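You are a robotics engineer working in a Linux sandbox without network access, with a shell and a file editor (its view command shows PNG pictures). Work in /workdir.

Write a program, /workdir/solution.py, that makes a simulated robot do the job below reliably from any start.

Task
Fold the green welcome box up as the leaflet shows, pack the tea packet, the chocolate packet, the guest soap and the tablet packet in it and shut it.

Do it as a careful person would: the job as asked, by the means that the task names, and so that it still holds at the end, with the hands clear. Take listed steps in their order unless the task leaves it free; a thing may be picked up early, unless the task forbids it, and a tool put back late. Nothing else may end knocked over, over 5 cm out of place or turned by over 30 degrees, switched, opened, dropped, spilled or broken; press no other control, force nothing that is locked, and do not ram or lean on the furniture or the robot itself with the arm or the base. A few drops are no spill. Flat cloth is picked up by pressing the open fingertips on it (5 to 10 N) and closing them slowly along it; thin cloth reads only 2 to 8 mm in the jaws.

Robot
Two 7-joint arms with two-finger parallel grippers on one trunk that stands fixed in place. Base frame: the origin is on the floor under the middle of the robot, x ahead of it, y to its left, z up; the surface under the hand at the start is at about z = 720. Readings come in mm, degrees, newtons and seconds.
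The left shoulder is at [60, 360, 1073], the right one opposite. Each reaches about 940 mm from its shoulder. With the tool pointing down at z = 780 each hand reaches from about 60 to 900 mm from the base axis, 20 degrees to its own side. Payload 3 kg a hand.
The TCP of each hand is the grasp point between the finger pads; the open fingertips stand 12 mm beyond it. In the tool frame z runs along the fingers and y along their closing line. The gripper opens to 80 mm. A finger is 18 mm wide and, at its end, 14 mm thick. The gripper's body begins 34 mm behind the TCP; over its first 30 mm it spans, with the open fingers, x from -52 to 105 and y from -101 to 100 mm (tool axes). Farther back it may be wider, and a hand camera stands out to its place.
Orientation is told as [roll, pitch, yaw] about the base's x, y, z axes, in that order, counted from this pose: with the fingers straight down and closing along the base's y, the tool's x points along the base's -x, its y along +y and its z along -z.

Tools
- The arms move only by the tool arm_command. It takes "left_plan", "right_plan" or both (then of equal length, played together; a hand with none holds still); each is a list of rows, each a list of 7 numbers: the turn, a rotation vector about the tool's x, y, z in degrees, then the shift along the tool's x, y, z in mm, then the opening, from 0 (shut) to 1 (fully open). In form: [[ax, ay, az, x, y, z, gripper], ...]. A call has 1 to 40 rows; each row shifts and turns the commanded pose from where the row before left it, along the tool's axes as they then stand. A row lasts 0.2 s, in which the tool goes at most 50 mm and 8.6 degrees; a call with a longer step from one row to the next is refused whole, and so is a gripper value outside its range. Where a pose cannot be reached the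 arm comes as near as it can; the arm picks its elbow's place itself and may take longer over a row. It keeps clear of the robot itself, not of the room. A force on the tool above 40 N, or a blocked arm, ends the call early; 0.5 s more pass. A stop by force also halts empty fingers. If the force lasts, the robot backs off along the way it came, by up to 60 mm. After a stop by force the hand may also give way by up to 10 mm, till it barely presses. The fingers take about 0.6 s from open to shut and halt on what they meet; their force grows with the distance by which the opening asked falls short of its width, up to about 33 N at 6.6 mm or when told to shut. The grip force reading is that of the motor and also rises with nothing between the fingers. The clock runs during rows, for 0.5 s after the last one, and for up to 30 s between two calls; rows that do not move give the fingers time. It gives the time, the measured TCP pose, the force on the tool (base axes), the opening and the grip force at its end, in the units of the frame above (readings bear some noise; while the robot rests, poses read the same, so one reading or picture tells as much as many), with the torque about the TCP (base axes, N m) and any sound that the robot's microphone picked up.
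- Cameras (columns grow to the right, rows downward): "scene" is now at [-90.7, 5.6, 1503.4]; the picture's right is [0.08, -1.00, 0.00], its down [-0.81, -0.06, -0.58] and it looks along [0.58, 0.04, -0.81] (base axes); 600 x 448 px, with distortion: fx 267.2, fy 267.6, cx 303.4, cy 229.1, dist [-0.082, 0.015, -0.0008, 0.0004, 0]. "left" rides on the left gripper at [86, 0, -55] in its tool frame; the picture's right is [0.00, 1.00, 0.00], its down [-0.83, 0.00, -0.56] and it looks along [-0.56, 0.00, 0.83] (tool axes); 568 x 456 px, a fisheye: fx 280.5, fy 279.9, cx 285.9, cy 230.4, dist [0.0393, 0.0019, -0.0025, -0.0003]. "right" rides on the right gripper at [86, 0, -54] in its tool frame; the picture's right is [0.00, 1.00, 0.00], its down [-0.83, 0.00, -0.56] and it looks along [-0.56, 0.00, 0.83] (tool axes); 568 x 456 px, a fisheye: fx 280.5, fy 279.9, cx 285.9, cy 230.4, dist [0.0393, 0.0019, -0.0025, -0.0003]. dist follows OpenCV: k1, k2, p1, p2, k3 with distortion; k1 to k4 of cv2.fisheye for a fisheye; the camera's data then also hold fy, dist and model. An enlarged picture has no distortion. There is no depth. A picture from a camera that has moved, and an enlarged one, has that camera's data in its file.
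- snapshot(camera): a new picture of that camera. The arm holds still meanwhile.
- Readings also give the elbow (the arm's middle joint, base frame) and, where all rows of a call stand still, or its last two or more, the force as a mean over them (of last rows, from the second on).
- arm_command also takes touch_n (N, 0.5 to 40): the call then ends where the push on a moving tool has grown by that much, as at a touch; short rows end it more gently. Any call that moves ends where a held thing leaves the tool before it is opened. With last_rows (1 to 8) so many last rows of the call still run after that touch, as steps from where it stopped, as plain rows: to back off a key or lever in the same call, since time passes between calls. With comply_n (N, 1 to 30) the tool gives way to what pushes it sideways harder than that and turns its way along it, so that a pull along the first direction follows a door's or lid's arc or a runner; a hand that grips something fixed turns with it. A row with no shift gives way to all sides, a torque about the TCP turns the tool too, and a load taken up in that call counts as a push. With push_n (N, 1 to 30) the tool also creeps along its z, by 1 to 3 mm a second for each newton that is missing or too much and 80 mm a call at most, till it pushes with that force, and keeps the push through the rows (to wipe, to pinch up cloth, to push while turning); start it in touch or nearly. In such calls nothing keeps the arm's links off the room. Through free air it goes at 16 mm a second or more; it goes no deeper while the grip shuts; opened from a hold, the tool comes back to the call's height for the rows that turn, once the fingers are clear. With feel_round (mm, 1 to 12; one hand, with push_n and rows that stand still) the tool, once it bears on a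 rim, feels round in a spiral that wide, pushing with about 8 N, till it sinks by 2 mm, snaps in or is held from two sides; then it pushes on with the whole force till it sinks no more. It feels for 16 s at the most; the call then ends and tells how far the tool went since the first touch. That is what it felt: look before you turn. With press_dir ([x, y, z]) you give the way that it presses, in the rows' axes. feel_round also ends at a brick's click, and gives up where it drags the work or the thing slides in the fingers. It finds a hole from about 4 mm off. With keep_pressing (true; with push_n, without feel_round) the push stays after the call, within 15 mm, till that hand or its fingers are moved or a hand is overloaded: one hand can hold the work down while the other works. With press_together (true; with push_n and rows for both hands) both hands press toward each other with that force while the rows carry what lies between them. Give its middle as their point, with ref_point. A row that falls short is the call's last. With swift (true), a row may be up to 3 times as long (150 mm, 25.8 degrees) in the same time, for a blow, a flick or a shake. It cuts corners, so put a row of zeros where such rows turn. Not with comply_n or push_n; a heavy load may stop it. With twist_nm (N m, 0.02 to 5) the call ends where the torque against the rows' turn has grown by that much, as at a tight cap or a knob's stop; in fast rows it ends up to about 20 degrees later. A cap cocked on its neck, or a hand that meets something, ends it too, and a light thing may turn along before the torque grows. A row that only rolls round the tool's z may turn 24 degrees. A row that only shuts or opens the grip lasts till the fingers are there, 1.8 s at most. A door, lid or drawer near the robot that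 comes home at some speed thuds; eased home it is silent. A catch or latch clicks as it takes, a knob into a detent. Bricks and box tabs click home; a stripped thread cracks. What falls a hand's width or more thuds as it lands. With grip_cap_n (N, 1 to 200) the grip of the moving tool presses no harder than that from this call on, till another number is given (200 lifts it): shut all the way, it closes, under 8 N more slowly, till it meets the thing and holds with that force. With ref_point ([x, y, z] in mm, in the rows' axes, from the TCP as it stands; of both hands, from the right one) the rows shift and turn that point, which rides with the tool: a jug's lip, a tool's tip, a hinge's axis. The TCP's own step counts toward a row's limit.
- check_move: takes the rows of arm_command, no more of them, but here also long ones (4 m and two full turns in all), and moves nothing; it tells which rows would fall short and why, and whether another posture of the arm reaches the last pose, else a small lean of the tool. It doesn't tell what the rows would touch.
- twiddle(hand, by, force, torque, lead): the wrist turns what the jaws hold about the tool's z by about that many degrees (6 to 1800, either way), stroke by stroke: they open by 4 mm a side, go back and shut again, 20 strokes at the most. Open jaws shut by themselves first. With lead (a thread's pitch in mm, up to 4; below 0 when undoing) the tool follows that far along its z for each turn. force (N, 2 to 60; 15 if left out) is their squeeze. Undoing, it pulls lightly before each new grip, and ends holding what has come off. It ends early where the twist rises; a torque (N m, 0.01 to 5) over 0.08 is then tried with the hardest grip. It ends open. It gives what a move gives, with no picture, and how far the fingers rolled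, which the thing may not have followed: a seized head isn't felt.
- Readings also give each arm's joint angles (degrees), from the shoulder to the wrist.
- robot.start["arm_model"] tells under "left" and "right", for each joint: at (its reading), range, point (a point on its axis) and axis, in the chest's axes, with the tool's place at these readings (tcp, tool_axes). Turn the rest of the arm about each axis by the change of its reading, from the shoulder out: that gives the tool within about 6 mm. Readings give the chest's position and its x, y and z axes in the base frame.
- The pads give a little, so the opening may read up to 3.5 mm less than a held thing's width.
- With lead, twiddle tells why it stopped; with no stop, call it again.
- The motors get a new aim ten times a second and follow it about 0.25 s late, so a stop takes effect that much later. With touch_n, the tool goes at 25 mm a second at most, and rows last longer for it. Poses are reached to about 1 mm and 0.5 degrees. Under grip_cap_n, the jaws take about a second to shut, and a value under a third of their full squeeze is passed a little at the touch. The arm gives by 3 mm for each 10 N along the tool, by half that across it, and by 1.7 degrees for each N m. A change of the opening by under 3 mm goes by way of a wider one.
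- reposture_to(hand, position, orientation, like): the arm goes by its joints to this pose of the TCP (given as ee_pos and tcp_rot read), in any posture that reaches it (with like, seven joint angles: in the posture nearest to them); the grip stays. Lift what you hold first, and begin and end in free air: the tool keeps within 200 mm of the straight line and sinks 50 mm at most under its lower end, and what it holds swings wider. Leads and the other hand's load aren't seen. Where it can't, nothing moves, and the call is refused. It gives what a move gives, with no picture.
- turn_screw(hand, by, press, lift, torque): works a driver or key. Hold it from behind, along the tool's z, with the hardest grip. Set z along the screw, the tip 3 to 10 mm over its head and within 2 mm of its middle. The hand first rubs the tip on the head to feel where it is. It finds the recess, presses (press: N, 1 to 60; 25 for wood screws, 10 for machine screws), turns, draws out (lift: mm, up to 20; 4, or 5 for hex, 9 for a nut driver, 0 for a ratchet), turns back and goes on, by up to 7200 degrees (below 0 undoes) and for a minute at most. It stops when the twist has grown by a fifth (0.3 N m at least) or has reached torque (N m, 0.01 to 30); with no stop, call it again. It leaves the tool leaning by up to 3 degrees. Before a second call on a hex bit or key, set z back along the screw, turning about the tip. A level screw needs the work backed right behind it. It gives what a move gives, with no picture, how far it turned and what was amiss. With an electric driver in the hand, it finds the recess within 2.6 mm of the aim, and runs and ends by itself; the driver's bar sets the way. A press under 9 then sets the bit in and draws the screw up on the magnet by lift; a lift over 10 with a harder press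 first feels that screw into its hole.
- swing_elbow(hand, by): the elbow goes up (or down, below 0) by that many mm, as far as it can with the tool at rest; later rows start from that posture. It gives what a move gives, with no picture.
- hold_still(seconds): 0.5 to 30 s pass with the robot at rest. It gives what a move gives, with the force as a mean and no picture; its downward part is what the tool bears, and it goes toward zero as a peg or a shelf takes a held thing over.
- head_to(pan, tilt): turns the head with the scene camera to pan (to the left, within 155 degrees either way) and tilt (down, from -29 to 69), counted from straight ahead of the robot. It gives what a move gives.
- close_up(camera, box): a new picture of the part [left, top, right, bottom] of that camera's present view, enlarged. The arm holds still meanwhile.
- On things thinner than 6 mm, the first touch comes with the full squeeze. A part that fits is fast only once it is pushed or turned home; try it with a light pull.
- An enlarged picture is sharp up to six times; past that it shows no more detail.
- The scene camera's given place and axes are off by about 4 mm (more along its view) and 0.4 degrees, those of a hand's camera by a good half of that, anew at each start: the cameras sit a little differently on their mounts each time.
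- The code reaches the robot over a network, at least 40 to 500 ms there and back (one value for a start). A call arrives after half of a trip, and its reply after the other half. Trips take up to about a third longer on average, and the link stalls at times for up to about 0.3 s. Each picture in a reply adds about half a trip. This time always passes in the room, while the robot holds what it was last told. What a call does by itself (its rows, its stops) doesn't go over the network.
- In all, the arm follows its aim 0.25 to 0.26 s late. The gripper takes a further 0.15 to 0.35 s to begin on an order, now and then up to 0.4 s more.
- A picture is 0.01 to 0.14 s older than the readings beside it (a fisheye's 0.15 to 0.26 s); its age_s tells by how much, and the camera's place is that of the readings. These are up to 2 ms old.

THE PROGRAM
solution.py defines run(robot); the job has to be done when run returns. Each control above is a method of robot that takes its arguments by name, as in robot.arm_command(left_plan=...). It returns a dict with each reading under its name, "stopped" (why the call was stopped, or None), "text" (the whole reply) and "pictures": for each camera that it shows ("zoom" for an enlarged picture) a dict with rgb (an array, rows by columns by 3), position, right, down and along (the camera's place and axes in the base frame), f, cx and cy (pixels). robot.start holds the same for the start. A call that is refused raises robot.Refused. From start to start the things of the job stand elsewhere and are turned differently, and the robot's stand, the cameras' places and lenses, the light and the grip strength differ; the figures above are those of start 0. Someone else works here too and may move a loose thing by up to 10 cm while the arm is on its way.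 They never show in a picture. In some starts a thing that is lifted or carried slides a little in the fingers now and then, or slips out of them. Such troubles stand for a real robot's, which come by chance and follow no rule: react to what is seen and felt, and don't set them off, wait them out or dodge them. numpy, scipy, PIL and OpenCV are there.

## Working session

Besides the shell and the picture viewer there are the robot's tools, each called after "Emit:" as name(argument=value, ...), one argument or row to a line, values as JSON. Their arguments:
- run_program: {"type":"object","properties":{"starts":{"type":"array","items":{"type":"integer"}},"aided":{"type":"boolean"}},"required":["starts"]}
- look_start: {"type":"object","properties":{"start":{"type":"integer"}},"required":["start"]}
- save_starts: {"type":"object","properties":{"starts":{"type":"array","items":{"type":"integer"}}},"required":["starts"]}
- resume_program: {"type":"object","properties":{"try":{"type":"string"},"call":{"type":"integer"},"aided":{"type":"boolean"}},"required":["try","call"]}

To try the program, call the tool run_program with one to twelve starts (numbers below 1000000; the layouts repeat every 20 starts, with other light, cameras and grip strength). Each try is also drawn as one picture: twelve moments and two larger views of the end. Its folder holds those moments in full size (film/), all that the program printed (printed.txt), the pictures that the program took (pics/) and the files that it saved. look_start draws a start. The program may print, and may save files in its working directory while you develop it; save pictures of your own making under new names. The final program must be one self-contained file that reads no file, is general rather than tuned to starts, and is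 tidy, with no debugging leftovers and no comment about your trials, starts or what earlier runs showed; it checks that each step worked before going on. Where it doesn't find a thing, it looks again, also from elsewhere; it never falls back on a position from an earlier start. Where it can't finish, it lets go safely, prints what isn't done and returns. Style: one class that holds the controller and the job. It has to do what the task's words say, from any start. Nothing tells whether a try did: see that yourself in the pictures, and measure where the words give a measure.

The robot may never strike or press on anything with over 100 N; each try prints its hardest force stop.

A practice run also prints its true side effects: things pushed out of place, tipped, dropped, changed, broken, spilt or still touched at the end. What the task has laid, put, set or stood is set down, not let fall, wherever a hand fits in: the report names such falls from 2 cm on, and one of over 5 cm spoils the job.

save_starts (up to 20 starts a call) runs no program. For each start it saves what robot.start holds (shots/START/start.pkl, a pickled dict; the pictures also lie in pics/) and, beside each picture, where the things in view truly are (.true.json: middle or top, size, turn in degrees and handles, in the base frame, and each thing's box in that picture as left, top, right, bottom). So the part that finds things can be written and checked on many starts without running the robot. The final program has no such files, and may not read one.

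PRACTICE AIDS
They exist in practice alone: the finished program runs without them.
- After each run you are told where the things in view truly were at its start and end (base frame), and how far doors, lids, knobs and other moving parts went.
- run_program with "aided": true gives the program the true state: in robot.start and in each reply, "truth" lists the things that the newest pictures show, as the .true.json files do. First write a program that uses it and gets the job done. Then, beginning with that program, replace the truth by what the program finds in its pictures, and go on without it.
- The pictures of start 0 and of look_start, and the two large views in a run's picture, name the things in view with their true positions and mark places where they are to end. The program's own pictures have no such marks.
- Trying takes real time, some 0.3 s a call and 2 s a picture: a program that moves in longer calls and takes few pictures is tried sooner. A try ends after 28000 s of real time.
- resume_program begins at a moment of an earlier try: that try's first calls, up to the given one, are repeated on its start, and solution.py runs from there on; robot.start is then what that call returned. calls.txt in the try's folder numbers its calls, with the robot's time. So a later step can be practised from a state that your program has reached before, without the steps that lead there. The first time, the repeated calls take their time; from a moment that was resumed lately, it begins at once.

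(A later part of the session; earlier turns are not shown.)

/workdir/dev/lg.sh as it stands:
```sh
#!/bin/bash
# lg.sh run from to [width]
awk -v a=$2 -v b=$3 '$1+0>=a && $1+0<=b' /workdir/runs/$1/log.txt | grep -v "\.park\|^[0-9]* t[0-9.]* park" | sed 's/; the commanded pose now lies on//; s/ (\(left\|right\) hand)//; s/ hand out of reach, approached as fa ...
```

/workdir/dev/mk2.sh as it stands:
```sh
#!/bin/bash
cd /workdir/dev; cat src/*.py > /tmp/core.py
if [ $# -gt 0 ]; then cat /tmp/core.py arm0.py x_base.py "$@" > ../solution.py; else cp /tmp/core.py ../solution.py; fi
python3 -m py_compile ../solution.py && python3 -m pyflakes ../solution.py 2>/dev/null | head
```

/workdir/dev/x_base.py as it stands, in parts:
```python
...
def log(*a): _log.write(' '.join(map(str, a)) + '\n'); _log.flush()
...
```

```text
truly, parts that move: green welcome box right front ear turns from 90 (shut) to 0 (open) degrees: -0 at the start, -0 to 133.6 on the way, 89.5 at the end; green welcome box front wall turns from 90 (shut) to 0 (open) degrees: 0 at the start, 0 to 127.5 on the way, 89.2 at the end; green welcome box right outer wall turns from 90 (shut) to 0 (open) degrees: -0 at the start, -0.7 to 100.2 on the way, 89.6 at the end; green welcome box right wall top turns from 90 (shut) to 0 (open) degrees: 0 at the start, -0.7 to 98.8 on the way, 82.5 at the end; green welcome box right inner wall turns from 90 (shut) to 0 (open) degrees: 0 at the start, 0 to 111.2 on the way, 96.8 at the end; green welcome box lid turns from 90 (shut) to 0 (open) degrees: -0 at the start, -0 to 89.9 on the way, 89.9 at the end; green welcome box tuck flap turns from 90 (shut) to 0 (open) degrees: -0 at the start, -0 to 104.8 on the way, 89.7 at the end; green welcome box right lid wing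 turns from 90 (shut) to 0 (open) degrees: 0 at the start, 0 to 126.9 on the way, 88.9 at the end

start 87: the program ran to its end; ended at 1196 s after 495 calls; force stops 6, the hardest at 40 N; side effects: none; picture: runs/097_start87/film.png
truly, at the start (base frame, mm): green welcome box middle [641.0, 92.0, 721.0], turned 92.0 degrees; tea packet middle [539.0, 380.0, 731.0], turned 142.0 degrees; green welcome box inside top [637.0, 92.0, 723.0], turned 92.0 degrees; chocolate packet middle [645.0, 400.0, 728.0], turned -111.0 degrees; guest soap middle [527.0, -193.0, 729.0], turned -166.0 degrees; tablet packet middle [615.0, -268.0, 729.0], turned -122.0 degrees; green welcome box left inner wall middle [647.0, -101.0, 721.0], turned to 0.0 degrees (shut 90.0, open 0.0); green welcome box left wall top middle [646.0, -68.0, 721.0], turned to 0.0 degrees (shut 90.0, open 0.0); green welcome box left back ear middle [560.0, -30.0, 721.0], turned to 0.0 degrees (shut 90.0, open 0.0); green welcome box left outer wall middle [645.0, -36.0, 721.0], turned to -0.0 degrees (shut 90.0, open 0.0); green welcome box right lid wing middle [466.0, 195.0, 721.0], turned to 0.0 degrees (shut 90.0, open 0.0); green welcome box left lid wing middle [473.0, -22.0, 721.0], turned to 0.0 degrees (shut 90.0, open 0.0); green welcome box right back ear middle [552.0, 209.0, 721.0], turned to 0.0 degrees (shut 90.0, open 0.0); green welcome box left front ear middle [729.0, -25.0, 721.0], turned to -0.0 degrees (shut 90.0, open 0.0); green welcome box right inner wall middle [634.0, 285.0, 721.0], turned to 0.0 degrees (shut 90.0, open 0.0); green welcome box right wall top middle [635.0, 253.0, 721.0], turned to 0.0 degrees (shut 90.0, open 0.0)
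truly, at the end (base frame, mm): green welcome box middle [505.0, 0.0, 721.0], turned -89.0 degrees; tea packet middle [505.0, 33.0, 734.0], turned -179.0 degrees; green welcome box inside top [509.0, 0.0, 723.0], turned -89.0 degrees; chocolate packet middle [508.0, 38.0, 753.0], turned 0.0 degrees; guest soap middle [484.0, -128.0, 729.0], turned 180.0 degrees; tablet packet middle [624.0, -337.0, 729.0], turned -179.0 degrees; green welcome box left lid wing middle [570.0, 109.0, 836.0], turned to -1.1 degrees (shut 90.0, open 0.0); green welcome box right lid wing middle [573.0, -108.0, 836.0], turned to -0.8 degrees (shut 90.0, open 0.0); green welcome box left wall top middle [504.0, 95.0, 781.0], turned to 88.4 degrees (shut 90.0, open 0.0); green welcome box right wall top middle [507.0, -95.0, 780.0], turned to 91.6 degrees (shut 90.0, open 0.0); green welcome box tuck flap middle [576.0, 1.0, 916.0], turned to 1.0 degrees (shut 90.0, open 0.0); green welcome box right outer wall middle [507.0, -99.0, 751.0], turned to 89.5 degrees (shut 90.0, open 0.0); green welcome box left outer wall middle [504.0, 98.0, 751.0], turned to 89.5 degrees (shut 90.0, open 0.0); green welcome box right front ear middle [475.0, -96.0, 750.0], turned to 89.5 degrees (shut 90.0, open 0.0); green welcome box left front ear middle [473.0, 95.0, 750.0], turned to 89.5 degrees (shut 90.0, open 0.0); green welcome box left inner wall middle [504.0, 91.0, 752.0], turned to 90.9 degrees (shut 90.0, open 0.0)
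truly, parts that move: green welcome box left inner wall turns from 90 (shut) to 0 (open) degrees: 0 at the start, 0 to 104.9 on the way, 90.9 at the end; green welcome box left wall top turns from 90 (shut) to 0 (open) degrees: 0 at the start, -0.5 to 92.9 on the way, 88.4 at the end; green welcome box left back ear turns from 90 (shut) to 0 (open) degrees: 0 at the start, -1.1 to 133.5 on the way, 89.4 at the end; green welcome box left outer wall turns from 90 (shut) to 0 (open) degrees: -0 at the start, -0 to 100.5 on the way, 89.5 at the end; green welcome box right lid wing turns from 90 (shut) to 0 (open) degrees: 0 at the start, -1 to 1.1 on the way, -0.8 at the end; green welcome box left lid wing turns from 90 (shut) to 0 (open) degrees: 0 at the start, -1.3 to 0.1 on the way, -1.1 at the end; green welcome box right back ear turns from 90 (shut) to 0 (open) degrees: 0 at the start, -3.5 to 135.7 on the way, 89.4 at the end; green welcome box left front ear turns from 90 (shut) to 0 (open) degrees: -0 at the start, -0 to 129.8 on the way, 89.5 at the end

start 88: the program ran to its end; ended at 1209 s after 541 calls; force stops 1, the hardest at 40 N; side effects: none; picture: runs/097_start88/film.png
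truly, at the start (base frame, mm): green welcome box middle [393.0, -62.0, 721.0], turned -67.0 degrees; tea packet middle [507.0, 260.0, 731.0], turned 89.0 degrees; green welcome box inside top [397.0, -60.0, 723.0], turned -67.0 degrees; chocolate packet middle [724.0, 283.0, 728.0], turned -67.0 degrees; guest soap middle [561.0, -303.0, 729.0], turned 106.0 degrees; tablet packet middle [702.0, -162.0, 729.0], turned -157.0 degrees; green welcome box right back ear middle [518.0, -138.0, 721.0], turned to 0.0 degrees (shut 90.0, open 0.0); green welcome box right inner wall middle [469.0, -239.0, 721.0], turned to 0.0 degrees (shut 90.0, open 0.0); green welcome box right wall top middle [457.0, -209.0, 721.0], turned to 0.0 degrees (shut 90.0, open 0.0); green welcome box right outer wall middle [444.0, -179.0, 721.0], turned to -0.0 degrees (shut 90.0, open 0.0); green welcome box left lid wing middle [507.0, 106.0, 721.0], turned to 0.0 degrees (shut 90.0, open 0.0); green welcome box right lid wing middle [593.0, -93.0, 721.0], turned to 0.0 degrees (shut 90.0, open 0.0); green welcome box right front ear middle [363.0, -205.0, 721.0], turned to -0.0 degrees (shut 90.0, open 0.0); green welcome box back wall middle [472.0, -27.0, 721.0], turned to -0.0 degrees (shut 90.0, open 0.0); green welcome box left back ear middle [423.0, 82.0, 721.0], turned to 0.0 degrees (shut 90.0, open 0.0); green welcome box tuck flap middle [623.0, 38.0, 721.0], turned to -0.0 degrees (shut 90.0, open 0.0)
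truly, at the end (base frame, mm): green welcome box middle [511.0, 1.0, 721.0], turned -91.0 degrees; tea packet middle [509.0, 35.0, 734.0], turned 179.0 degrees; green welcome box inside top [515.0, 1.0, 723.0], turned -91.0 degrees; chocolate packet middle [509.0, 39.0, 753.0], turned -4.0 degrees; guest soap middle [508.0, -35.0, 732.0], turned -2.0 degrees; tablet packet middle [509.0, -42.0, 751.0], turned 180.0 degrees; green welcome box left wall top middle [513.0, 96.0, 781.0], turned to 89.8 degrees (shut 90.0, open 0.0); green welcome box right wall top middle [510.0, -94.0, 781.0], turned to 88.1 degrees (shut 90.0, open 0.0); green welcome box left front ear middle [481.0, 97.0, 750.0], turned to 89.5 degrees (shut 90.0, open 0.0); green welcome box left outer wall middle [513.0, 99.0, 751.0], turned to 89.5 degrees (shut 90.0, open 0.0); green welcome box right outer wall middle [510.0, -98.0, 751.0], turned to 89.5 degrees (shut 90.0, open 0.0); green welcome box left lid wing middle [513.0, 88.0, 758.0], turned to 88.9 degrees (shut 90.0, open 0.0); green welcome box right lid wing middle [510.0, -86.0, 758.0], turned to 88.9 degrees (shut 90.0, open 0.0); green welcome box left inner wall middle [513.0, 92.0, 752.0], turned to 89.5 degrees (shut 90.0, open 0.0); green welcome box right inner wall middle [510.0, -90.0, 752.0], turned to 91.2 degrees (shut 90.0, open 0.0); green welcome box right back ear middle [541.0, -95.0, 749.0], turned to 89.5 degrees (shut 90.0, open 0.0)
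truly, parts that move: green welcome box right back ear turns from 90 (shut) to 0 (open) degrees: 0 at the start, -4.5 to 135.6 on the way, 89.5 at the end; green welcome box right inner wall turns from 90 (shut) to 0 (open) degrees: 0 at the start, 0 to 109.4 on the way, 91.2 at the end; green welcome box right wall top turns from 90 (shut) to 0 (open) degrees: 0 at the start, -0.6 to 98 on the way, 88.1 at the end; green welcome box right outer wall turns from 90 (shut) to 0 (open) degrees: -0 at the start, -0.5 to 99 on the way, 89.5 at the end; green welcome box left lid wing turns from 90 (shut) to 0 (open) degrees: 0 at the start, -1.6 to 127.1 on the way, 88.9 at the end; green welcome box right lid wing turns from 90 (shut) to 0 (open) degrees: 0 at the start, 0 to 127.2 on the way, 88.9 at the end; green welcome box right front ear turns from 90 (shut) to 0 (open) degrees: -0 at the start, -0 to 133.3 on the way, 89.5 at the end; green welcome box back wall turns from 90 (shut) to 0 (open) degrees: -0 at the start, -0 to 91.2 on the way, 91.2 at the end

start 90: the program ran to its end; ended at 1273 s after 510 calls; force stops 0; side effects: none; picture: runs/097_start90/film.png
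truly, at the start (base frame, mm): green welcome box middle [415.0, 107.0, 721.0], turned -75.0 degrees; tea packet middle [519.0, 490.0, 731.0], turned 60.0 degrees; green welcome box inside top [419.0, 108.0, 723.0], turned -75.0 degrees; chocolate packet middle [635.0, 354.0, 728.0], turned -44.0 degrees; guest soap middle [547.0, -264.0, 729.0], turned 20.0 degrees; tablet packet middle [651.0, -122.0, 729.0], turned -61.0 degrees; green welcome box left back ear middle [467.0, 245.0, 721.0], turned to 0.0 degrees (shut 90.0, open 0.0); green welcome box left lid wing middle [553.0, 256.0, 721.0], turned to 0.0 degrees (shut 90.0, open 0.0); green welcome box left inner wall middle [366.0, 294.0, 721.0], turned to 0.0 degrees (shut 90.0, open 0.0); green welcome box left wall top middle [374.0, 263.0, 721.0], turned to 0.0 degrees (shut 90.0, open 0.0); green welcome box left outer wall middle [383.0, 231.0, 721.0], turned to -0.0 degrees (shut 90.0, open 0.0); welcome box leaflet middle [837.0, -16.0, 853.0], turned -99.0 degrees; green welcome box back wall middle [499.0, 129.0, 721.0], turned to -0.0 degrees (shut 90.0, open 0.0); green welcome box lid middle [580.0, 151.0, 721.0], turned to -0.0 degrees (shut 90.0, open 0.0); green welcome box left front ear middle [303.0, 201.0, 721.0], turned to -0.0 degrees (shut 90.0, open 0.0); green welcome box tuck flap middle [658.0, 171.0, 721.0], turned to -0.0 degrees (shut 90.0, open 0.0)
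truly, at the end (base frame, mm): green welcome box middle [511.0, 1.0, 721.0], turned -90.0 degrees; tea packet middle [510.0, 33.0, 734.0], turned 2.0 degrees; green welcome box inside top [515.0, 1.0, 723.0], turned -90.0 degrees; chocolate packet middle [508.0, 38.0, 753.0], turned 0.0 degrees; guest soap middle [506.0, -38.0, 732.0], turned -1.0 degrees; tablet packet middle [505.0, -39.0, 751.0], turned 180.0 degrees; green welcome box left wall top middle [511.0, 96.0, 781.0], turned to 89.2 degrees (shut 90.0, open 0.0); green welcome box right wall top middle [510.0, -94.0, 781.0], turned to 88.1 degrees (shut 90.0, open 0.0); green welcome box left outer wall middle [511.0, 99.0, 751.0], turned to 89.5 degrees (shut 90.0, open 0.0); green welcome box right outer wall middle [510.0, -98.0, 751.0], turned to 89.5 degrees (shut 90.0, open 0.0); green welcome box left front ear middle [479.0, 96.0, 750.0], turned to 89.5 degrees (shut 90.0, open 0.0); green welcome box right front ear middle [478.0, -94.0, 750.0], turned to 89.5 degrees (shut 90.0, open 0.0); green welcome box left lid wing middle [511.0, 88.0, 758.0], turned to 88.9 degrees (shut 90.0, open 0.0); green welcome box right lid wing middle [510.0, -87.0, 758.0], turned to 88.9 degrees (shut 90.0, open 0.0); green welcome box left inner wall middle [511.0, 92.0, 752.0], turned to 90.1 degrees (shut 90.0, open 0.0); green welcome box right inner wall middle [510.0, -91.0, 752.0], turned to 91.2 degrees (shut 90.0, open 0.0)
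truly, parts that move: green welcome box left back ear turns from 90 (shut) to 0 (open) degrees: 0 at the start, -1.1 to 134.1 on the way, 89.5 at the end; green welcome box left lid wing turns from 90 (shut) to 0 (open) degrees: 0 at the start, -1.4 to 129.4 on the way, 88.9 at the end; green welcome box left inner wall turns from 90 (shut) to 0 (open) degrees: 0 at the start, 0 to 102.5 on the way, 90.1 at the end; green welcome box left wall top turns from 90 (shut) to 0 (open) degrees: 0 at the start, -0.5 to 99 on the way, 89.2 at the end; green welcome box left outer wall turns from 90 (shut) to 0 (open) degrees: -0 at the start, -0 to 99.1 on the way, 89.5 at the end; green welcome box back wall turns from 90 (shut) to 0 (open) degrees: -0 at the start, -0 to 91.3 on the way, 91.3 at the end; green welcome box lid turns from 90 (shut) to 0 (open) degrees: -0 at the start, -1.4 to 89.7 on the way, 89.7 at the end; green welcome box left front ear turns from 90 (shut) to 0 (open) degrees: -0 at the start, -0 to 133.2 on the way, 89.5 at the end

start 92: the program ran to its end; ended at 1411 s after 534 calls; force stops 1, the hardest at 40 N; side effects: none; picture: runs/097_start92/film.png
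truly, at the start (base frame, mm): green welcome box middle [517.0, 94.0, 721.0], turned -179.0 degrees; tea packet middle [739.0, 242.0, 731.0], turned 36.0 degrees; green welcome box inside top [517.0, 90.0, 723.0], turned -179.0 degrees; chocolate packet middle [695.0, 355.0, 728.0], turned 87.0 degrees; guest soap middle [454.0, -287.0, 729.0], turned 80.0 degrees; tablet packet middle [648.0, -322.0, 729.0], turned -163.0 degrees; green welcome box tuck flap middle [522.0, -157.0, 721.0], turned to -0.0 degrees (shut 90.0, open 0.0); green welcome box left lid wing middle [629.0, -75.0, 721.0], turned to 0.0 degrees (shut 90.0, open 0.0); green welcome box lid middle [520.0, -76.0, 721.0], turned to -0.0 degrees (shut 90.0, open 0.0); welcome box leaflet middle [849.0, -130.0, 853.0], turned -90.0 degrees; green welcome box front wall middle [515.0, 180.0, 721.0], turned to 0.0 degrees (shut 90.0, open 0.0); green welcome box left front ear middle [635.0, 181.0, 721.0], turned to -0.0 degrees (shut 90.0, open 0.0); green welcome box right front ear middle [395.0, 177.0, 721.0], turned to -0.0 degrees (shut 90.0, open 0.0); green welcome box right lid wing middle [412.0, -79.0, 721.0], turned to 0.0 degrees (shut 90.0, open 0.0); green welcome box left back ear middle [638.0, 12.0, 721.0], turned to 0.0 degrees (shut 90.0, open 0.0); green welcome box back wall middle [519.0, 8.0, 721.0], turned to -0.0 degrees (shut 90.0, open 0.0)
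truly, at the end (base frame, mm): green welcome box middle [511.0, 0.0, 721.0], turned -91.0 degrees; tea packet middle [513.0, 34.0, 734.0], turned -1.0 degrees; green welcome box inside top [515.0, -1.0, 723.0], turned -91.0 degrees; chocolate packet middle [515.0, 36.0, 753.0], turned 179.0 degrees; guest soap middle [510.0, -39.0, 732.0], turned -1.0 degrees; tablet packet middle [510.0, -41.0, 751.0], turned 179.0 degrees; green welcome box right wall top middle [510.0, -96.0, 781.0], turned to 87.2 degrees (shut 90.0, open 0.0); green welcome box left wall top middle [513.0, 95.0, 781.0], turned to 88.0 degrees (shut 90.0, open 0.0); green welcome box right outer wall middle [510.0, -99.0, 751.0], turned to 89.5 degrees (shut 90.0, open 0.0); green welcome box right front ear middle [478.0, -95.0, 750.0], turned to 89.5 degrees (shut 90.0, open 0.0); green welcome box left outer wall middle [513.0, 98.0, 751.0], turned to 89.5 degrees (shut 90.0, open 0.0); green welcome box right lid wing middle [510.0, -88.0, 758.0], turned to 88.9 degrees (shut 90.0, open 0.0); green welcome box left front ear middle [481.0, 95.0, 750.0], turned to 89.5 degrees (shut 90.0, open 0.0); green welcome box left lid wing middle [512.0, 87.0, 758.0], turned to 88.9 degrees (shut 90.0, open 0.0); green welcome box right inner wall middle [510.0, -92.0, 752.0], turned to 92.1 degrees (shut 90.0, open 0.0); green welcome box left inner wall middle [512.0, 91.0, 752.0], turned to 91.3 degrees (shut 90.0, open 0.0)
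truly, parts that move: green welcome box tuck flap turns from 90 (shut) to 0 (open) degrees: -0 at the start, -0 to 104.4 on the way, 89.9 at the end; green welcome box left lid wing turns from 90 (shut) to 0 (open) degrees: 0 at the start, -1.4 to 136.7 on the way, 88.9 at the end; green welcome box lid turns from 90 (shut) to 0 (open) degrees: -0 at the start, -0 to 89.7 on the way, 89.7 at the end; green welcome box front wall turns from 90 (shut) to 0 (open) degrees: 0 at the start, 0 to 131.2 on the way, 89.1 at the end; green welcome box left front ear turns from 90 (shut) to 0 (open) degrees: -0 at the start, -0 to 133.3 on the way, 89.5 at the end; green welcome box right front ear turns from 90 (shut) to 0 (open) degrees: -0 at the start, -0 to 133.6 on the way, 89.5 at the end; green welcome box right lid wing turns from 90 (shut) to 0 (open) degrees: 0 at the start, 0 to 127.8 on the way, 88.9 at the end; green welcome box left back ear turns from 90 (shut) to 0 (open) degrees: 0 at the start, -1.1 to 135.5 on the way, 89.5 at the end

start 96: the program ran to its end; ended at 1280 s after 502 calls; force stops 1, the hardest at 40 N; side effects: none; picture: runs/097_start96/film.png
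truly, at the start (base frame, mm): green welcome box middle [407.0, 154.0, 721.0], turned -118.0 degrees; tea packet middle [747.0, 225.0, 731.0], turned -20.0 degrees; green welcome box inside top [410.0, 152.0, 723.0], turned -118.0 degrees; chocolate packet middle [734.0, 387.0, 728.0], turned 163.0 degrees; guest soap middle [510.0, -237.0, 729.0], turned 168.0 degrees; tablet packet middle [639.0, -219.0, 729.0], turned -38.0 degrees; green welcome box left inner wall middle [498.0, 324.0, 721.0], turned to 0.0 degrees (shut 90.0, open 0.0); green welcome box left wall top middle [483.0, 296.0, 721.0], turned to 0.0 degrees (shut 90.0, open 0.0); green welcome box left back ear middle [538.0, 220.0, 721.0], turned to 0.0 degrees (shut 90.0, open 0.0); green welcome box left outer wall middle [467.0, 267.0, 721.0], turned to -0.0 degrees (shut 90.0, open 0.0); green welcome box left lid wing middle [609.0, 169.0, 721.0], turned to 0.0 degrees (shut 90.0, open 0.0); green welcome box left front ear middle [389.0, 300.0, 721.0], turned to -0.0 degrees (shut 90.0, open 0.0); green welcome box back wall middle [483.0, 113.0, 721.0], turned to -0.0 degrees (shut 90.0, open 0.0); green welcome box lid middle [557.0, 74.0, 721.0], turned to -0.0 degrees (shut 90.0, open 0.0); green welcome box right lid wing middle [506.0, -23.0, 721.0], turned to 0.0 degrees (shut 90.0, open 0.0); green welcome box front wall middle [331.0, 195.0, 721.0], turned to 0.0 degrees (shut 90.0, open 0.0)
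truly, at the end (base frame, mm): green welcome box middle [509.0, 2.0, 721.0], turned -90.0 degrees; tea packet middle [504.0, 36.0, 734.0], turned 2.0 degrees; green welcome box inside top [513.0, 2.0, 723.0], turned -90.0 degrees; chocolate packet middle [504.0, 41.0, 753.0], turned 180.0 degrees; guest soap middle [509.0, -35.0, 732.0], turned 179.0 degrees; tablet packet middle [508.0, -39.0, 751.0], turned 0.0 degrees; green welcome box left wall top middle [509.0, 97.0, 781.0], turned to 88.2 degrees (shut 90.0, open 0.0); green welcome box right wall top middle [509.0, -93.0, 781.0], turned to 88.1 degrees (shut 90.0, open 0.0); green welcome box left outer wall middle [509.0, 100.0, 751.0], turned to 89.5 degrees (shut 90.0, open 0.0); green welcome box left front ear middle [477.0, 97.0, 750.0], turned to 89.5 degrees (shut 90.0, open 0.0); green welcome box right outer wall middle [509.0, -97.0, 751.0], turned to 89.5 degrees (shut 90.0, open 0.0); green welcome box left lid wing middle [511.0, 89.0, 758.0], turned to 88.9 degrees (shut 90.0, open 0.0); green welcome box right lid wing middle [511.0, -86.0, 758.0], turned to 88.9 degrees (shut 90.0, open 0.0); green welcome box left inner wall middle [509.0, 93.0, 752.0], turned to 91.1 degrees (shut 90.0, open 0.0); green welcome box right inner wall middle [509.0, -90.0, 752.0], turned to 91.2 degrees (shut 90.0, open 0.0); green welcome box left back ear middle [541.0, 97.0, 750.0], turned to 89.5 degrees (shut 90.0, open 0.0)
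truly, parts that move: green welcome box left inner wall turns from 90 (shut) to 0 (open) degrees: 0 at the start, 0 to 109.8 on the way, 91.1 at the end; green welcome box left wall top turns from 90 (shut) to 0 (open) degrees: 0 at the start, -0.5 to 99.1 on the way, 88.2 at the end; green welcome box left back ear turns from 90 (shut) to 0 (open) degrees: 0 at the start, -1.2 to 133.1 on the way, 89.5 at the end; green welcome box left outer wall turns from 90 (shut) to 0 (open) degrees: -0 at the start, -0 to 99.2 on the way, 89.5 at the end; green welcome box left lid wing turns from 90 (shut) to 0 (open) degrees: 0 at the start, -1.3 to 133 on the way, 88.9 at the end; green welcome box left front ear turns from 90 (shut) to 0 (open) degrees: -0 at the start, -0 to 132.4 on the way, 89.5 at the end; green welcome box back wall turns from 90 (shut) to 0 (open) degrees: -0 at the start, -0 to 89.2 on the way, 89.2 at the end; green welcome box lid turns from 90 (shut) to 0 (open) degrees: -0 at the start, -0 to 91.8 on the way, 91.8 at the end

start 98: the program ran to its end; ended at 1340 s after 547 calls; force stops 0; side effects: none; picture: runs/097_start98/film.png
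truly, at the start (base frame, mm): green welcome box middle [479.0, 52.0, 721.0], turned 149.0 degrees; tea packet middle [775.0, 272.0, 731.0], turned -168.0 degrees; green welcome box inside top [477.0, 48.0, 723.0], turned 149.0 degrees; chocolate packet middle [467.0, 513.0, 728.0], turned -101.0 degrees; guest soap middle [573.0, -247.0, 729.0], turned 114.0 degrees; tablet packet middle [694.0, -150.0, 729.0], turned 153.0 degrees; green welcome box left lid wing middle [483.0, -151.0, 721.0], turned to 0.0 degrees (shut 90.0, open 0.0); green welcome box left back ear middle [537.0, -83.0, 721.0], turned to 0.0 degrees (shut 90.0, open 0.0); green welcome box left inner wall middle [644.0, -49.0, 721.0], turned to 0.0 degrees (shut 90.0, open 0.0); green welcome box left wall top middle [617.0, -32.0, 721.0], turned to 0.0 degrees (shut 90.0, open 0.0); green welcome box left outer wall middle [589.0, -15.0, 721.0], turned to -0.0 degrees (shut 90.0, open 0.0); green welcome box lid middle [390.0, -94.0, 721.0], turned to -0.0 degrees (shut 90.0, open 0.0); green welcome box front wall middle [524.0, 125.0, 721.0], turned to 0.0 degrees (shut 90.0, open 0.0); green welcome box back wall middle [434.0, -22.0, 721.0], turned to -0.0 degrees (shut 90.0, open 0.0); green welcome box right front ear middle [421.0, 186.0, 721.0], turned to -0.0 degrees (shut 90.0, open 0.0); welcome box leaflet middle [865.0, -95.0, 853.0], turned -88.0 degrees
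truly, at the end (base frame, mm): green welcome box middle [511.0, -1.0, 721.0], turned -92.0 degrees; tea packet middle [512.0, 31.0, 734.0], turned 178.0 degrees; green welcome box inside top [515.0, -1.0, 723.0], turned -92.0 degrees; chocolate packet middle [513.0, 36.0, 753.0], turned -2.0 degrees; guest soap middle [510.0, -40.0, 732.0], turned -1.0 degrees; tablet packet middle [509.0, -43.0, 751.0], turned 178.0 degrees; green welcome box right wall top middle [509.0, -96.0, 781.0], turned to 89.7 degrees (shut 90.0, open 0.0); green welcome box left wall top middle [514.0, 95.0, 781.0], turned to 88.8 degrees (shut 90.0, open 0.0); green welcome box right outer wall middle [508.0, -99.0, 751.0], turned to 89.5 degrees (shut 90.0, open 0.0); green welcome box right front ear middle [477.0, -95.0, 750.0], turned to 89.5 degrees (shut 90.0, open 0.0); green welcome box right lid wing middle [509.0, -88.0, 758.0], turned to 88.9 degrees (shut 90.0, open 0.0); green welcome box left front ear middle [482.0, 95.0, 750.0], turned to 89.5 degrees (shut 90.0, open 0.0); green welcome box left outer wall middle [514.0, 98.0, 751.0], turned to 89.5 degrees (shut 90.0, open 0.0); green welcome box left lid wing middle [514.0, 87.0, 758.0], turned to 88.9 degrees (shut 90.0, open 0.0); green welcome box right inner wall middle [509.0, -92.0, 752.0], turned to 89.6 degrees (shut 90.0, open 0.0); green welcome box left inner wall middle [514.0, 91.0, 752.0], turned to 90.5 degrees (shut 90.0, open 0.0)
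truly, parts that move: green welcome box left lid wing turns from 90 (shut) to 0 (open) degrees: 0 at the start, -1.4 to 134.7 on the way, 88.9 at the end; green welcome box left back ear turns from 90 (shut) to 0 (open) degrees: 0 at the start, -1.1 to 135.8 on the way, 89.5 at the end; green welcome box left inner wall turns from 90 (shut) to 0 (open) degrees: 0 at the start, 0 to 106.6 on the way, 90.5 at the end; green welcome box left wall top turns from 90 (shut) to 0 (open) degrees: 0 at the start, -0.6 to 99.8 on the way, 88.8 at the end; green welcome box left outer wall turns from 90 (shut) to 0 (open) degrees: -0 at the start, -0 to 98.8 on the way, 89.5 at the end; green welcome box lid turns from 90 (shut) to 0 (open) degrees: -0 at the start, -0 to 90 on the way, 90 at the end; green welcome box front wall turns from 90 (shut) to 0 (open) degrees: 0 at the start, 0 to 130.2 on the way, 89.4 at the end; green welcome box back wall turns from 90 (shut) to 0 (open) degrees: -0 at the start, -0 to 91 on the way, 91 at the end

start 99: the program ran to its end; ended at 1317 s after 604 calls; force stops 2, the hardest at 40 N; side effects: none; picture: runs/097_start99/film.png
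truly, at the start (base frame, mm): green welcome box middle [388.0, -46.0, 721.0], turned -114.0 degrees; tea packet middle [751.0, 8.0, 731.0], turned 37.0 degrees; green welcome box inside top [392.0, -48.0, 723.0], turned -114.0 degrees; chocolate packet middle [566.0, 208.0, 728.0], turned 19.0 degrees; guest soap middle [463.0, -316.0, 729.0], turned 26.0 degrees; tablet packet middle [560.0, -308.0, 729.0], turned 61.0 degrees; green welcome box left inner wall middle [467.0, 130.0, 721.0], turned to 0.0 degrees (shut 90.0, open 0.0); green welcome box left wall top middle [454.0, 101.0, 721.0], turned to 0.0 degrees (shut 90.0, open 0.0); green welcome box left back ear middle [514.0, 29.0, 721.0], turned to 0.0 degrees (shut 90.0, open 0.0); green welcome box left outer wall middle [440.0, 71.0, 721.0], turned to -0.0 degrees (shut 90.0, open 0.0); green welcome box left lid wing middle [589.0, -17.0, 721.0], turned to 0.0 degrees (shut 90.0, open 0.0); green welcome box left front ear middle [360.0, 98.0, 721.0], turned to -0.0 degrees (shut 90.0, open 0.0); green welcome box back wall middle [466.0, -81.0, 721.0], turned to -0.0 degrees (shut 90.0, open 0.0); green welcome box right lid wing middle [500.0, -215.0, 721.0], turned to 0.0 degrees (shut 90.0, open 0.0); green welcome box lid middle [543.0, -116.0, 721.0], turned to -0.0 degrees (shut 90.0, open 0.0); green welcome box right back ear middle [416.0, -190.0, 721.0], turned to 0.0 degrees (shut 90.0, open 0.0)
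truly, at the end (base frame, mm): green welcome box middle [507.0, 4.0, 721.0], turned -88.0 degrees; tea packet middle [499.0, 38.0, 734.0], turned 2.0 degrees; green welcome box inside top [511.0, 4.0, 723.0], turned -88.0 degrees; chocolate packet middle [503.0, 39.0, 753.0], turned 2.0 degrees; guest soap middle [511.0, -34.0, 732.0], turned 3.0 degrees; tablet packet middle [508.0, -37.0, 751.0], turned 2.0 degrees; green welcome box left wall top middle [504.0, 99.0, 781.0], turned to 83.3 degrees (shut 90.0, open 0.0); green welcome box right wall top middle [511.0, -91.0, 781.0], turned to 77.7 degrees (shut 90.0, open 0.0); green welcome box left outer wall middle [504.0, 102.0, 751.0], turned to 89.6 degrees (shut 90.0, open 0.0); green welcome box left front ear middle [472.0, 98.0, 750.0], turned to 89.5 degrees (shut 90.0, open 0.0); green welcome box left lid wing middle [508.0, 91.0, 757.0], turned to 88.9 degrees (shut 90.0, open 0.0); green welcome box left inner wall middle [504.0, 95.0, 752.0], turned to 96.0 degrees (shut 90.0, open 0.0); green welcome box right outer wall middle [511.0, -94.0, 751.0], turned to 89.6 degrees (shut 90.0, open 0.0); green welcome box right front ear middle [480.0, -92.0, 750.0], turned to 89.5 degrees (shut 90.0, open 0.0); green welcome box left back ear middle [537.0, 100.0, 751.0], turned to 89.5 degrees (shut 90.0, open 0.0); green welcome box right lid wing middle [515.0, -83.0, 757.0], turned to 89.0 degrees (shut 90.0, open 0.0)
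truly, parts that move: green welcome box left inner wall turns from 90 (shut) to 0 (open) degrees: 0 at the start, 0 to 109.8 on the way, 96 at the end; green welcome box left wall top turns from 90 (shut) to 0 (open) degrees: 0 at the start, -0.6 to 91.9 on the way, 83.3 at the end; green welcome box left back ear turns from 90 (shut) to 0 (open) degrees: 0 at the start, 0 to 133.2 on the way, 89.5 at the end; green welcome box left outer wall turns from 90 (shut) to 0 (open) degrees: -0 at the start, -0 to 100.4 on the way, 89.6 at the end; green welcome box left lid wing turns from 90 (shut) to 0 (open) degrees: 0 at the start, -1.4 to 136.5 on the way, 88.9 at the end; green welcome box left front ear turns from 90 (shut) to 0 (open) degrees: -0 at the start, -0 to 135.9 on the way, 89.5 at the end; green welcome box back wall turns from 90 (shut) to 0 (open) degrees: -0 at the start, -0 to 87.3 on the way, 87.3 at the end; green welcome box right lid wing turns from 90 (shut) to 0 (open) degrees: 0 at the start, 0 to 125.7 on the way, 89 at the end
```

```bash
cd /workdir/dev; cat > sm2.sh <<'E'
#!/bin/bash
for d in /workdir/runs/$1*; do echo "#### $(basename $d)"; grep '^==' $d/log.txt | grep -v "packets\|head error\|edge [0-9]" | cut -c4-200 | sed 's/ real [0-9]* clicks 0//; s/  */ /g; s/RuntimeError: //; s/the force on the tool passed its limit/F/; s/(the readings.*//; s/^STEP /|/; s/ call / #/; s/ see \[[^]]*\] err \(None\|\[[^]]*\]\)//; s/[LR]\(fronte\|backea\)[a-z]* [0-9-]*\/[0-9?-]*,\? \?//g; s/ t[0-9]*$//; s/ the / /g; s/ packet//' | tr -d '\n' | sed "s/${2:-^$}//"; echo; done
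E
chmod +x sm2.sh; ./sm2.sh 097
```

```text
#### 097_start80
 |make room #16 |lift front edge #71 front 15/?|fold front wall #96 front 73/?|make room #115 |fold back wall #127 back 78/?, lid 8/8|make room #154 |fold left ears #166 front 68/?, back 72/?, |fold right ears #186 |raise left wall #206 back 67/?, Louter 52/54, |raise right wall #237 Router 52/53|roll in right wall #268 variant 2 front 90/?, back 90/?, Louter 45/47|roll in left wall #311 variant 2 |pack tea #344 |pack chocolate #377 |pack guest soap #394 |pack tablet #411 |fold flap #428 flap 43/44|fold left wing #450 Lwing 78/76|fold right wing #473 Rwing 75/74|lower lid #496 lid 43/?, flap 35/36, Lwing 82/87, Rwing 80/87|shut lid #510 lid 92/?, flap 90/?, Lwing 82/89, Rwing 80/89PRINT The box is folded, packed and shut.END t1129 real 1455
#### 097_start81
 |make room #14 |make room #47 |lift front edge #61 TROUBLE stopped in row 2 (right hand): F at 40 N  front 17/?|fold front wall #89 front 75/?|fold back wall #108 back 78/?, lid 7/6|make room #135 |fold left ears #147 front 69/?, back 73/?, |fold right ears #167 |raise left wall #187 back 68/?, Louter 51/54|raise right wall #218 Router 51/54|roll in right wall #249 variant 0 TROUBLE stopped in row 3 (left hand): F at 40 N  front 75/?, back 77/?, Louter 44/45, Rtop 59/43, Rinner 38/57|roll in right wall #287 variant 0 front 90/?, back 89/?, |roll in left wall #328 variant 0 |pack tea #356 |pack chocolate #373 |pack guest soap #390 |pack tablet #407 |fold flap #424 flap 44/46|fold left wing #446 Lwing 76/75|fold right wing #469 Rwing 78/76|lower lid #492 lid 43/?, flap 35/37, Lwing 84/87, Rwing 89/87|shut lid #506 lid 91/?, flap 130/?PRINT The box is folded, packed and shut.END t1139 real 1509
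#### 097_start83
 |make room #15 |make room #71 |make room #90 |make room #104 |lift front edge #117 front 20/?|fold front wall #142 front 74/?|fold back wall #161 back 77/?|make room #188 |fold left ears #200 front 68/?, back 73/?, |fold right ears #220 |raise left wall #240 back 68/?, Louter 53/54|raise right wall #271 Router 53/54|roll in right wall #302 variant 1 TROUBLE stopped in row 2 (left hand): F at 40 N  front 91/?, back 89/?, Louter 47/48, Router 91/90, Rtop 92/70, Rinner 92/?|roll in right wall #343 variant 1 back 84/?, |roll in left wall #373 variant 1 |pack tea #403 |pack chocolate #420 |pack guest soap #437 |pack tablet #470 |fold flap #510 flap 48/48|fold left wing #532 flap 44/48, Lwing 75/75|fold right wing #555 Rwing 72/72|lower lid #578 lid 43/?, flap 38/40, Lwing 88/87, Rwing 88/87|shut lid #592 lid 90/?, flap 90/?PRINT The box is folded, packed and shut.END t1399 real 1713
#### 097_start87
 |make room #14 |make room #57 |make room #81 |lift front edge #97 front 16/?|fold front wall #122 front 73/?|make room #141 |fold back wall #153 back 80/?|make room #180 |fold left ears #192 front 69/?, back 74/?, |fold right ears #212 |raise left wall #232 TROUBLE stopped in row 2 (right hand): F at 40 N  |raise left wall #254 back 67/?, Louter 53/55, |raise right wall #285 Router 53/55|roll in right wall #316 variant 0 TROUBLE stopped in row 3 (left hand): F at 40 N  front 89/?, back 84/?, Louter 44/46, Router 92/90, Rtop 91/70, Rinner 91/?|roll in right wall #354 variant 0 |roll in left wall #388 variant 0 |pack tea #416 |pack chocolate #433 |pack guest soap #459 TROUBLE guest soap slipped out of fingers |pack guest soap #474 TROUBLE stopped in row 4 (right hand): F at 40 N  |pack guest soap #487 TROUBLE stopped in row 4 (right hand): F at 40 N  PRINT Not done: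 pack guest soap, pack tablet, fold flap, fold left wing, END t1195 real 1554
#### 097_start88
 |make room #15 |make room #82 TROUBLE stopped in row 2 (left hand): F at 40 N  |make room #99 |lift front edge #112 front 16/?|fold front wall #137 front 73/?|fold back wall #156 back 79/?|make room #183 |fold left ears #195 front 67/?, back 74/?, |fold right ears #215 |raise left wall #235 back 68/?, Louter 52/54|raise right wall #266 Router 51/54|roll in right wall #297 variant 1 front 89/?, back 91/?, Louter 47/48|roll in left wall #340 variant 1 |pack tea #370 |pack chocolate #387 |pack guest soap #404 |pack tablet #421 |fold flap #438 flap 40/45|fold left wing #460 Lwing 74/72|fold right wing #483 Rwing 73/73|lower lid #506 lid 44/?, flap 34/37, Lwing 88/87, Rwing 88/87|shut lid #520 lid 92/?, flap 90/?PRINT The box is folded, packed and shut.END t1209 real 1543
#### 097_start90
 |make room #15 |make room #46 |lift front edge #61 front 17/?|fold front wall #86 front 75/?|make room #105 |fold back wall #117 back 80/?|make room #144 |fold left ears #156 front 69/?, back 73/?, |fold right ears #176 |raise left wall #196 back 69/?, Louter 52/54|raise right wall #227 Router 52/54|roll in right wall #258 variant 1 front 89/?, back 91/?, Louter 46/47|roll in left wall #301 variant 1 |pack tea #331 |pack chocolate #348 |pack guest soap #365 |pack tablet #390 |fold flap #407 flap 46/48|fold left wing #429 Lwing 76/74|fold right wing #452 Rwing 75/75|lower lid #475 lid 42/?, Lwing 83/87, Rwing 81/87|shut lid #489 lid 93/?, flap 90/?, Lwing 83/89, Rwing 81/89PRINT The box is folded, packed and shut.END t1272 real 1571
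#### 097_start92
 |make room #15 |make room #56 |lift front edge #76 front 19/?|fold front wall #101 front 76/?|fold back wall #120 back 77/?|make room #147 |fold left ears #159 front 70/?, back 71/?, |fold right ears #179 |raise left wall #199 Louter 53/55|raise right wall #230 Router 52/53, Rtop 7/12|roll in right wall #261 variant 1 front 91/?, back 91/?, Louter 48/49|roll in left wall #304 variant 1 TROUBLE stopped in row 5 (left hand): F at 40 N  Louter 91/90, Ltop 90/83, Linner 90/96|roll in left wall #333 t938 real 1227 clicks 2 variant 1 |pack tea #363 |pack chocolate #380 |pack guest soap #397 |pack tablet #414 |fold flap #431 flap 46/48|fold left wing #453 Lwing 80/79|fold right wing #476 flap 41/40, Rwing 73/73|lower lid #499 lid 44/?, flap 36/40, Lwing 89/87, Rwing 89/87|shut lid #513 lid 92/?, flap 90/?PRINT The box is folded, packed and shut.END t1410 real 1697
#### 097_start96
 |make room #15 |make room #58 |lift front edge #73 front 19/?|fold front wall #98 front 73/?|fold back wall #117 back 78/?, lid 9/?|make room #144 |fold left ears #156 front 68/?, back 73/?, |fold right ears #176 |raise left wall #196 back 68/?, Louter 52/54|raise right wall #227 Router 52/54|roll in right wall #258 variant 2 front 90/?, back 89/?, Louter 45/47|roll in left wall #301 variant 2 |pack tea #331 |pack chocolate #348 |pack guest soap #365 |pack tablet #382 |fold flap #399 flap 43/46|fold left wing #421 Lwing 78/76|fold right wing #444 Rwing 77/76|lower lid #467 lid 43/?, flap 35/37, Lwing 89/87, Rwing 90/87|shut lid #481 lid 93/?, flap 90/?PRINT The box is folded, packed and shut.END t1279 real 1568
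#### 097_start98
 |make room #16 |make room #68 |make room #85 |lift front edge #102 front 19/?|fold front wall #127 front 75/?|fold back wall #146 back 79/?|make room #173 |fold left ears #185 front 69/?, back 73/?, |fold right ears #205 |raise left wall #225 Louter 52/54, |raise right wall #256 back 66/?, Router 52/55|roll in right wall #287 variant 1 front 91/?, back 90/?, Louter 47/49|roll in left wall #330 variant 1 |pack tea #360 |pack chocolate #377 |pack guest soap #394 |pack tablet #427 |fold flap #444 flap 42/45|fold left wing #466 Lwing 78/77|fold right wing #489 Rwing 76/74|lower lid #512 lid 44/?, flap 33/38, Lwing 89/87, Rwing 89/87|shut lid #526 lid 90/?, flap 130/?PRINT The box is folded, packed and shut.END t1340 real 1562
#### 097_start99
 |make room #15 TROUBLE stopped in row 4 (left hand): F at 40 N  |make room #51 |make room #69 |lift front edge #83 TROUBLE stopped in row 5 (right hand): F at 40 N  |lift front edge #105 front 17/?|fold front wall #130 front 75/?|fold back wall #149 back 76/?, lid 13/?|make room #176 |fold left ears #188 front 70/?, back 70/?, |fold right ears #208 |raise left wall #228 back 66/?, Louter 53/54|raise right wall #259 Router 98/54|roll in right wall #290 variant 0 TROUBLE inner wall does not come up to ears front 75/?, Louter 48/49, Router 58/54, Rtop 56/30, Rinner 36/65|roll in right wall #318 variant 0 TROUBLE inner wall does not come up to ears back 73/?, Louter 41/42, Rtop 59/30, Rinner 38/68|roll in right wall #359 variant 0 front 89/?, back 85/?, Louter 35/37|roll in left wall #402 variant 0 |pack tea #430 |pack chocolate #450 |pack guest soap #467 |pack tablet #484 |fold flap #501 flap 41/44|fold left wing #523 Lwing 80/78|fold right wing #546 Rwing 73/71|lower lid #569 lid 41/?, flap 35/35, Lwing 88/87, Rwing 88/87|shut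 lid #583 lid 90/?, flap 90/?PRINT The box is folded, packed and shut.END t1316 real 1652
```

```bash
cd /workdir/dev; cp -r src src_097; ./mk2.sh 2>/dev/null; F='s/\(bawa\|frwa\|lebaea\|lefrea\|leouwa\|li\|rifrea\|ribaea\|riouwa\|riinwa\|riwato\|leinwa\|lewato\):[0-9-]* //g; s/J\[[^]]*\]//'; ./lg.sh 097_start87 459 495 230 | sed "$F" | cut -c1-150; grep "packets\|offset" ../runs/097_start87/log.txt | tail -9; for s in 83:322:336 92:312:330; do IFS=: read a b c <<<$s; echo "-- $a"; ./lg.sh 097_start$a $b $c 230 | sed 's/\(bawa\|lebaea\|lefrea\|li\|rifrea\|ribaea\):[0-9-]* //g; s/J\[[^]]*\]//' | cut -c1-170; done
```

```text
459 close_up scene look_at_box.look_at_box
460 pick r[25.1 -334.3 130.8] F[0 0 0] g79.9 B(505,0,0)
461 close_up right pack.pick
462 pick r[27.1 -338.5 26.3] F[0 0 0] g56.1 B(505,0,0)
463 pick r[30.6 -337.7 7.9] F[-1 -1 0] g56.1 B(505,0,0)
464 pick r[30.6 -337.4 8 ] F[0 -1 -1] g39.8 B(505,0,0)
465 close_up right pack.held_offset
466 carry r[-21.3 -170.2 82.3] F[0 0 -1] g39.8 B(505,0,0)
467 close_up right pack.held_offset
468 carry r[-17.7 -36.2 83.8] F[1 -1 1] g23.6 STOP 5: the held thing left the tool; the comma B(505,0,0)
469 let_go r[-17.9 -36.7 16.2] F[0 0 1] g0.1 STOP 19: F touch; the commanded pose now lies o B(505,0,0)
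470 withdraw r[-18.7 -36.6 16.3] F[-1 0 0] g56.1 B(505,0,0)
471 withdraw r[-19.7 -36.8 83.2] F[-1 0 0] g56.1 B(505,0,0)
473 reposture r[470.2 -289.1 1009.7] F[0 0 1] g56.1  B(505,0,0)
474 close_up scene look_at_box.look_at_box
475 reposture l[429.7 350.2 1130 ] F[-1 1 -1] g49.6  B(505,0,0)
476 reposture r[430.2 -349.6 1130.5] F[0 0 0] g56.1  B(505,0,0)
477 close_up scene pack.head_views
478 close_up scene pack.head_views
479 pick r[-25.3 -122.7 129 ] F[0 -1 0] g79.8 B(505,0,0)
480 close_up right pack.pick
481 pick r[-17.2 -129.1 61.8] F[-1 0 3] g55.5 STOP 4: F passed its limit at 40 N (the reading B(505,-1,1)
482 reposture l[470 289.8 1009.9] F[1 0 0] g49.6  B(506,-1,1)
483 withdraw r[-16.8 -129.4 61.8] F[0 -1 3] g55.9 B(506,-1,1)
484 withdraw r[-17 -131.8 130.4] F[0 1 0] g55.9 B(506,-1,1)
486 reposture r[470.3 -290.5 1010.4] F[0 0 1] g55.9  B(506,-1,1)
487 close_up scene look_at_box.look_at_box
488 pick r[-20.9 -132.7 133 ] F[0 0 0] g80.0 B(506,-1,1)
489 close_up right pack.pick
490 pick r[-21.1 -130.1 62.5] F[0 1 1] g55.8 STOP 4: F passed its limit at 40 N (the reading B(505,0,1)
491 withdraw r[-20.4 -129.8 62.4] F[0 -1 0] g55.8 B(505,0,1)
492 withdraw r[-19.7 -130.2 130.9] F[0 0 0] g55.8 B(505,0,1)
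494 reposture r[470 -289.8 1009.9] F[0 0 0] g55.8  B(505,0,1)
495 close_up scene look_at_box.look_at_box
448 close_up left pack.held_offset
     offset 2.0 ('true 3.0', 0, True)
450 close_up left pack.held_offset
     offset 3.0 ('true 2.8', 0, True)
465 close_up right pack.held_offset
     offset 0.0 ('true -3.5', 0, True)
467 close_up right pack.held_offset
     offset 0.0 ('true -2.7', 0, True)
==   packets tab [ 622. -334.    0.] gue [ 482. -126.    0.]
-- 83
323 reposture r[470.9 -288.8 1009.9] F[0 -1 0] g0.1  frwa:92 leouwa:48 B(507,1,0)
324 reposture r[495.3 -259.7 1010 ] F[0 0 0] g0.1  frwa:92 leouwa:48 B(507,1,0)
325 reach r[-10.4 -247.6 71 ] F[0 1 0] g52.2  frwa:92 leouwa:48 B(507,1,0)
326 t814.2 roll_side r[-11.4 -234.5 41 ] F[-1 0 0] g52.2 frwa:92 leouwa:48 riouwa:48 B(507,1,0)
327 t820.3 roll_side r[-9.5 -77.2 63.9] F[0 1 2] g48.1 frwa:92 leouwa:48 riinwa:12 riouwa:89 riwato:68 B(507,1,0)
328 t822.5 roll_side r[-8.8 -94.3 63.6] F[0 1 3] g31.9 frwa:92 leouwa:48 riinwa:9 riouwa:79 riwato:78 B(507,1,0)
329 t826.4 roll_side r[-8.2 -91.4 52.4] F[-1 -2 13] g20.0 frwa:91 leouwa:48 riinwa:32 riouwa:87 riwato:91 B(507,1,0)
330 t830.0 roll_side r[-9.8 -82.2 28.7] F[0 2 1] g36.6 frwa:91 leouwa:48 riinwa:42 riouwa:90 riwato:99 B(507,1,0)
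331 t831.6 roll_side r[-8.9 -86.1 22.2] F[0 4 1] g24.3 frwa:91 leouwa:48 riinwa:60 riouwa:90 riwato:99 B(508,1,0)
332 t832.5 roll_side r[-9.1 -87.9 23.3] F[-2 -6 3] g19.6 STOP 1: the held thing left the tool; the comma frwa:91 leouwa:48 riinwa:79 riouwa:90 riwato:85 B(508,1,0)
333 t833.7 roll_side r[-8.7 -90.8 24.7] F[0 -4 4] g8.8 STOP 2: F passed its limit at 40 N (the readings frwa:91 leouwa:48 riinwa:109 riouwa:90 riwato:71 B(508,4,0)
334 withdraw r[-8.7 -89.2 23.3] F[0 0 0] g51.8 frwa:91 leouwa:48 riinwa:108 riouwa:90 riwato:70 B(508,2,0)
335 withdraw r[-10 -90 93.3] F[0 -1 0] g51.8 frwa:91 leouwa:48 riinwa:108 riouwa:90 riwato:70 B(508,2,0)
-- 92
312 press r[-56.3 -62 38.7] F[-2 -2 14] g2.9 frwa:91 riinwa:92 riouwa:90 riwato:88 B(505,0,0,t1)
313 reposture l[495 259.5 1010.3] F[1 0 0] g35.6  frwa:91 riinwa:92 riouwa:90 riwato:88 B(505,0,0,t1)
314 reach l[-10 255.6 59.1] F[-1 1 0] g51.6  frwa:91 riinwa:92 riouwa:90 riwato:88 B(505,0,0,t1)
315 t893.7 roll_side l[-9.8 239.6 30.9] F[1 0 0] g51.6 frwa:91 leouwa:49 riinwa:92 riouwa:90 riwato:88 B(505,0,0,t1)
316 t899.8 roll_side l[-10.6 76.9 63.8] F[0 0 1] g48.2 frwa:90 leinwa:11 leouwa:90 lewato:68 riinwa:92 riouwa:90 riwato:88 B(506,0,0)
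317 t902.2 roll_side l[-10.1 94.3 64.3] F[0 0 3] g31.5 frwa:90 leinwa:8 leouwa:81 lewato:76 riinwa:92 riouwa:90 riwato:88 B(506,0,0)
318 t905.8 roll_side l[-9.7 90.9 52 ] F[-3 1 10] g20.1 frwa:90 leinwa:17 leouwa:90 lewato:99 riinwa:92 riouwa:90 riwato:88 B(506,0,0)
319 t908.9 roll_side l[-10.8 81.4 29.6] F[0 -2 2] g37.3 frwa:90 leinwa:38 leouwa:90 lewato:99 riinwa:92 riouwa:90 riwato:88 B(506,0,0)
320 t911.1 roll_side l[-10.5 88.6 23 ] F[0 1 2] g23.6 frwa:90 leinwa:61 leouwa:90 lewato:98 riinwa:92 riouwa:90 riwato:88 B(506,0,0)
321 t914.3 roll_side l[-10 95.3 26 ] F[1 1 0] g8.8 frwa:90 leinwa:110 leouwa:90 lewato:70 riinwa:92 riouwa:90 riwato:87 B(506,0,0)
322 t916.0 roll_side l[-10.3 95.4 25.9] F[-1 1 0] g9.2 frwa:90 leinwa:109 leouwa:90 lewato:71 riinwa:92 riouwa:90 riwato:87 B(506,0,0)
323 t918.0 roll_side l[-8.8 95 16.7] F[0 -1 0] g9.4 STOP 5: F passed its limit at 40 N (the readings heard: click, click frwa:90 leinwa:97 leouwa:90 lewato:83 riinwa:92 r
324 withdraw l[-8.8 95.1 16.7] F[1 1 0] g51.9 frwa:90 leinwa:96 leouwa:90 lewato:83 riinwa:92 riouwa:90 riwato:87 B(506,0,0)
325 withdraw l[-7.9 94.8 86.7] F[0 0 0] g51.9 frwa:90 leinwa:96 leouwa:90 lewato:83 riinwa:92 riouwa:90 riwato:87 B(506,0,0)
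327 reposture l[469.8 289.7 1010 ] F[-1 0 0] g51.9  frwa:90 riinwa:92 riouwa:90 riwato:87 B(506,0,0)
328 ease r[-56 -61.8 38.3] F[-1 0 2] g2.9 frwa:90 riinwa:92 riouwa:90 riwato:87 B(506,0,0)
329 withdraw r[-56 -61.8 37.3] F[-1 0 0] g38.0 frwa:90 riinwa:92 riouwa:90 riwato:87 B(506,0,0)
330 withdraw r[-55.8 -98.4 97.7] F[0 0 0] g38.0 frwa:90 riinwa:92 riouwa:90 riwato:87 B(506,0,0)
```

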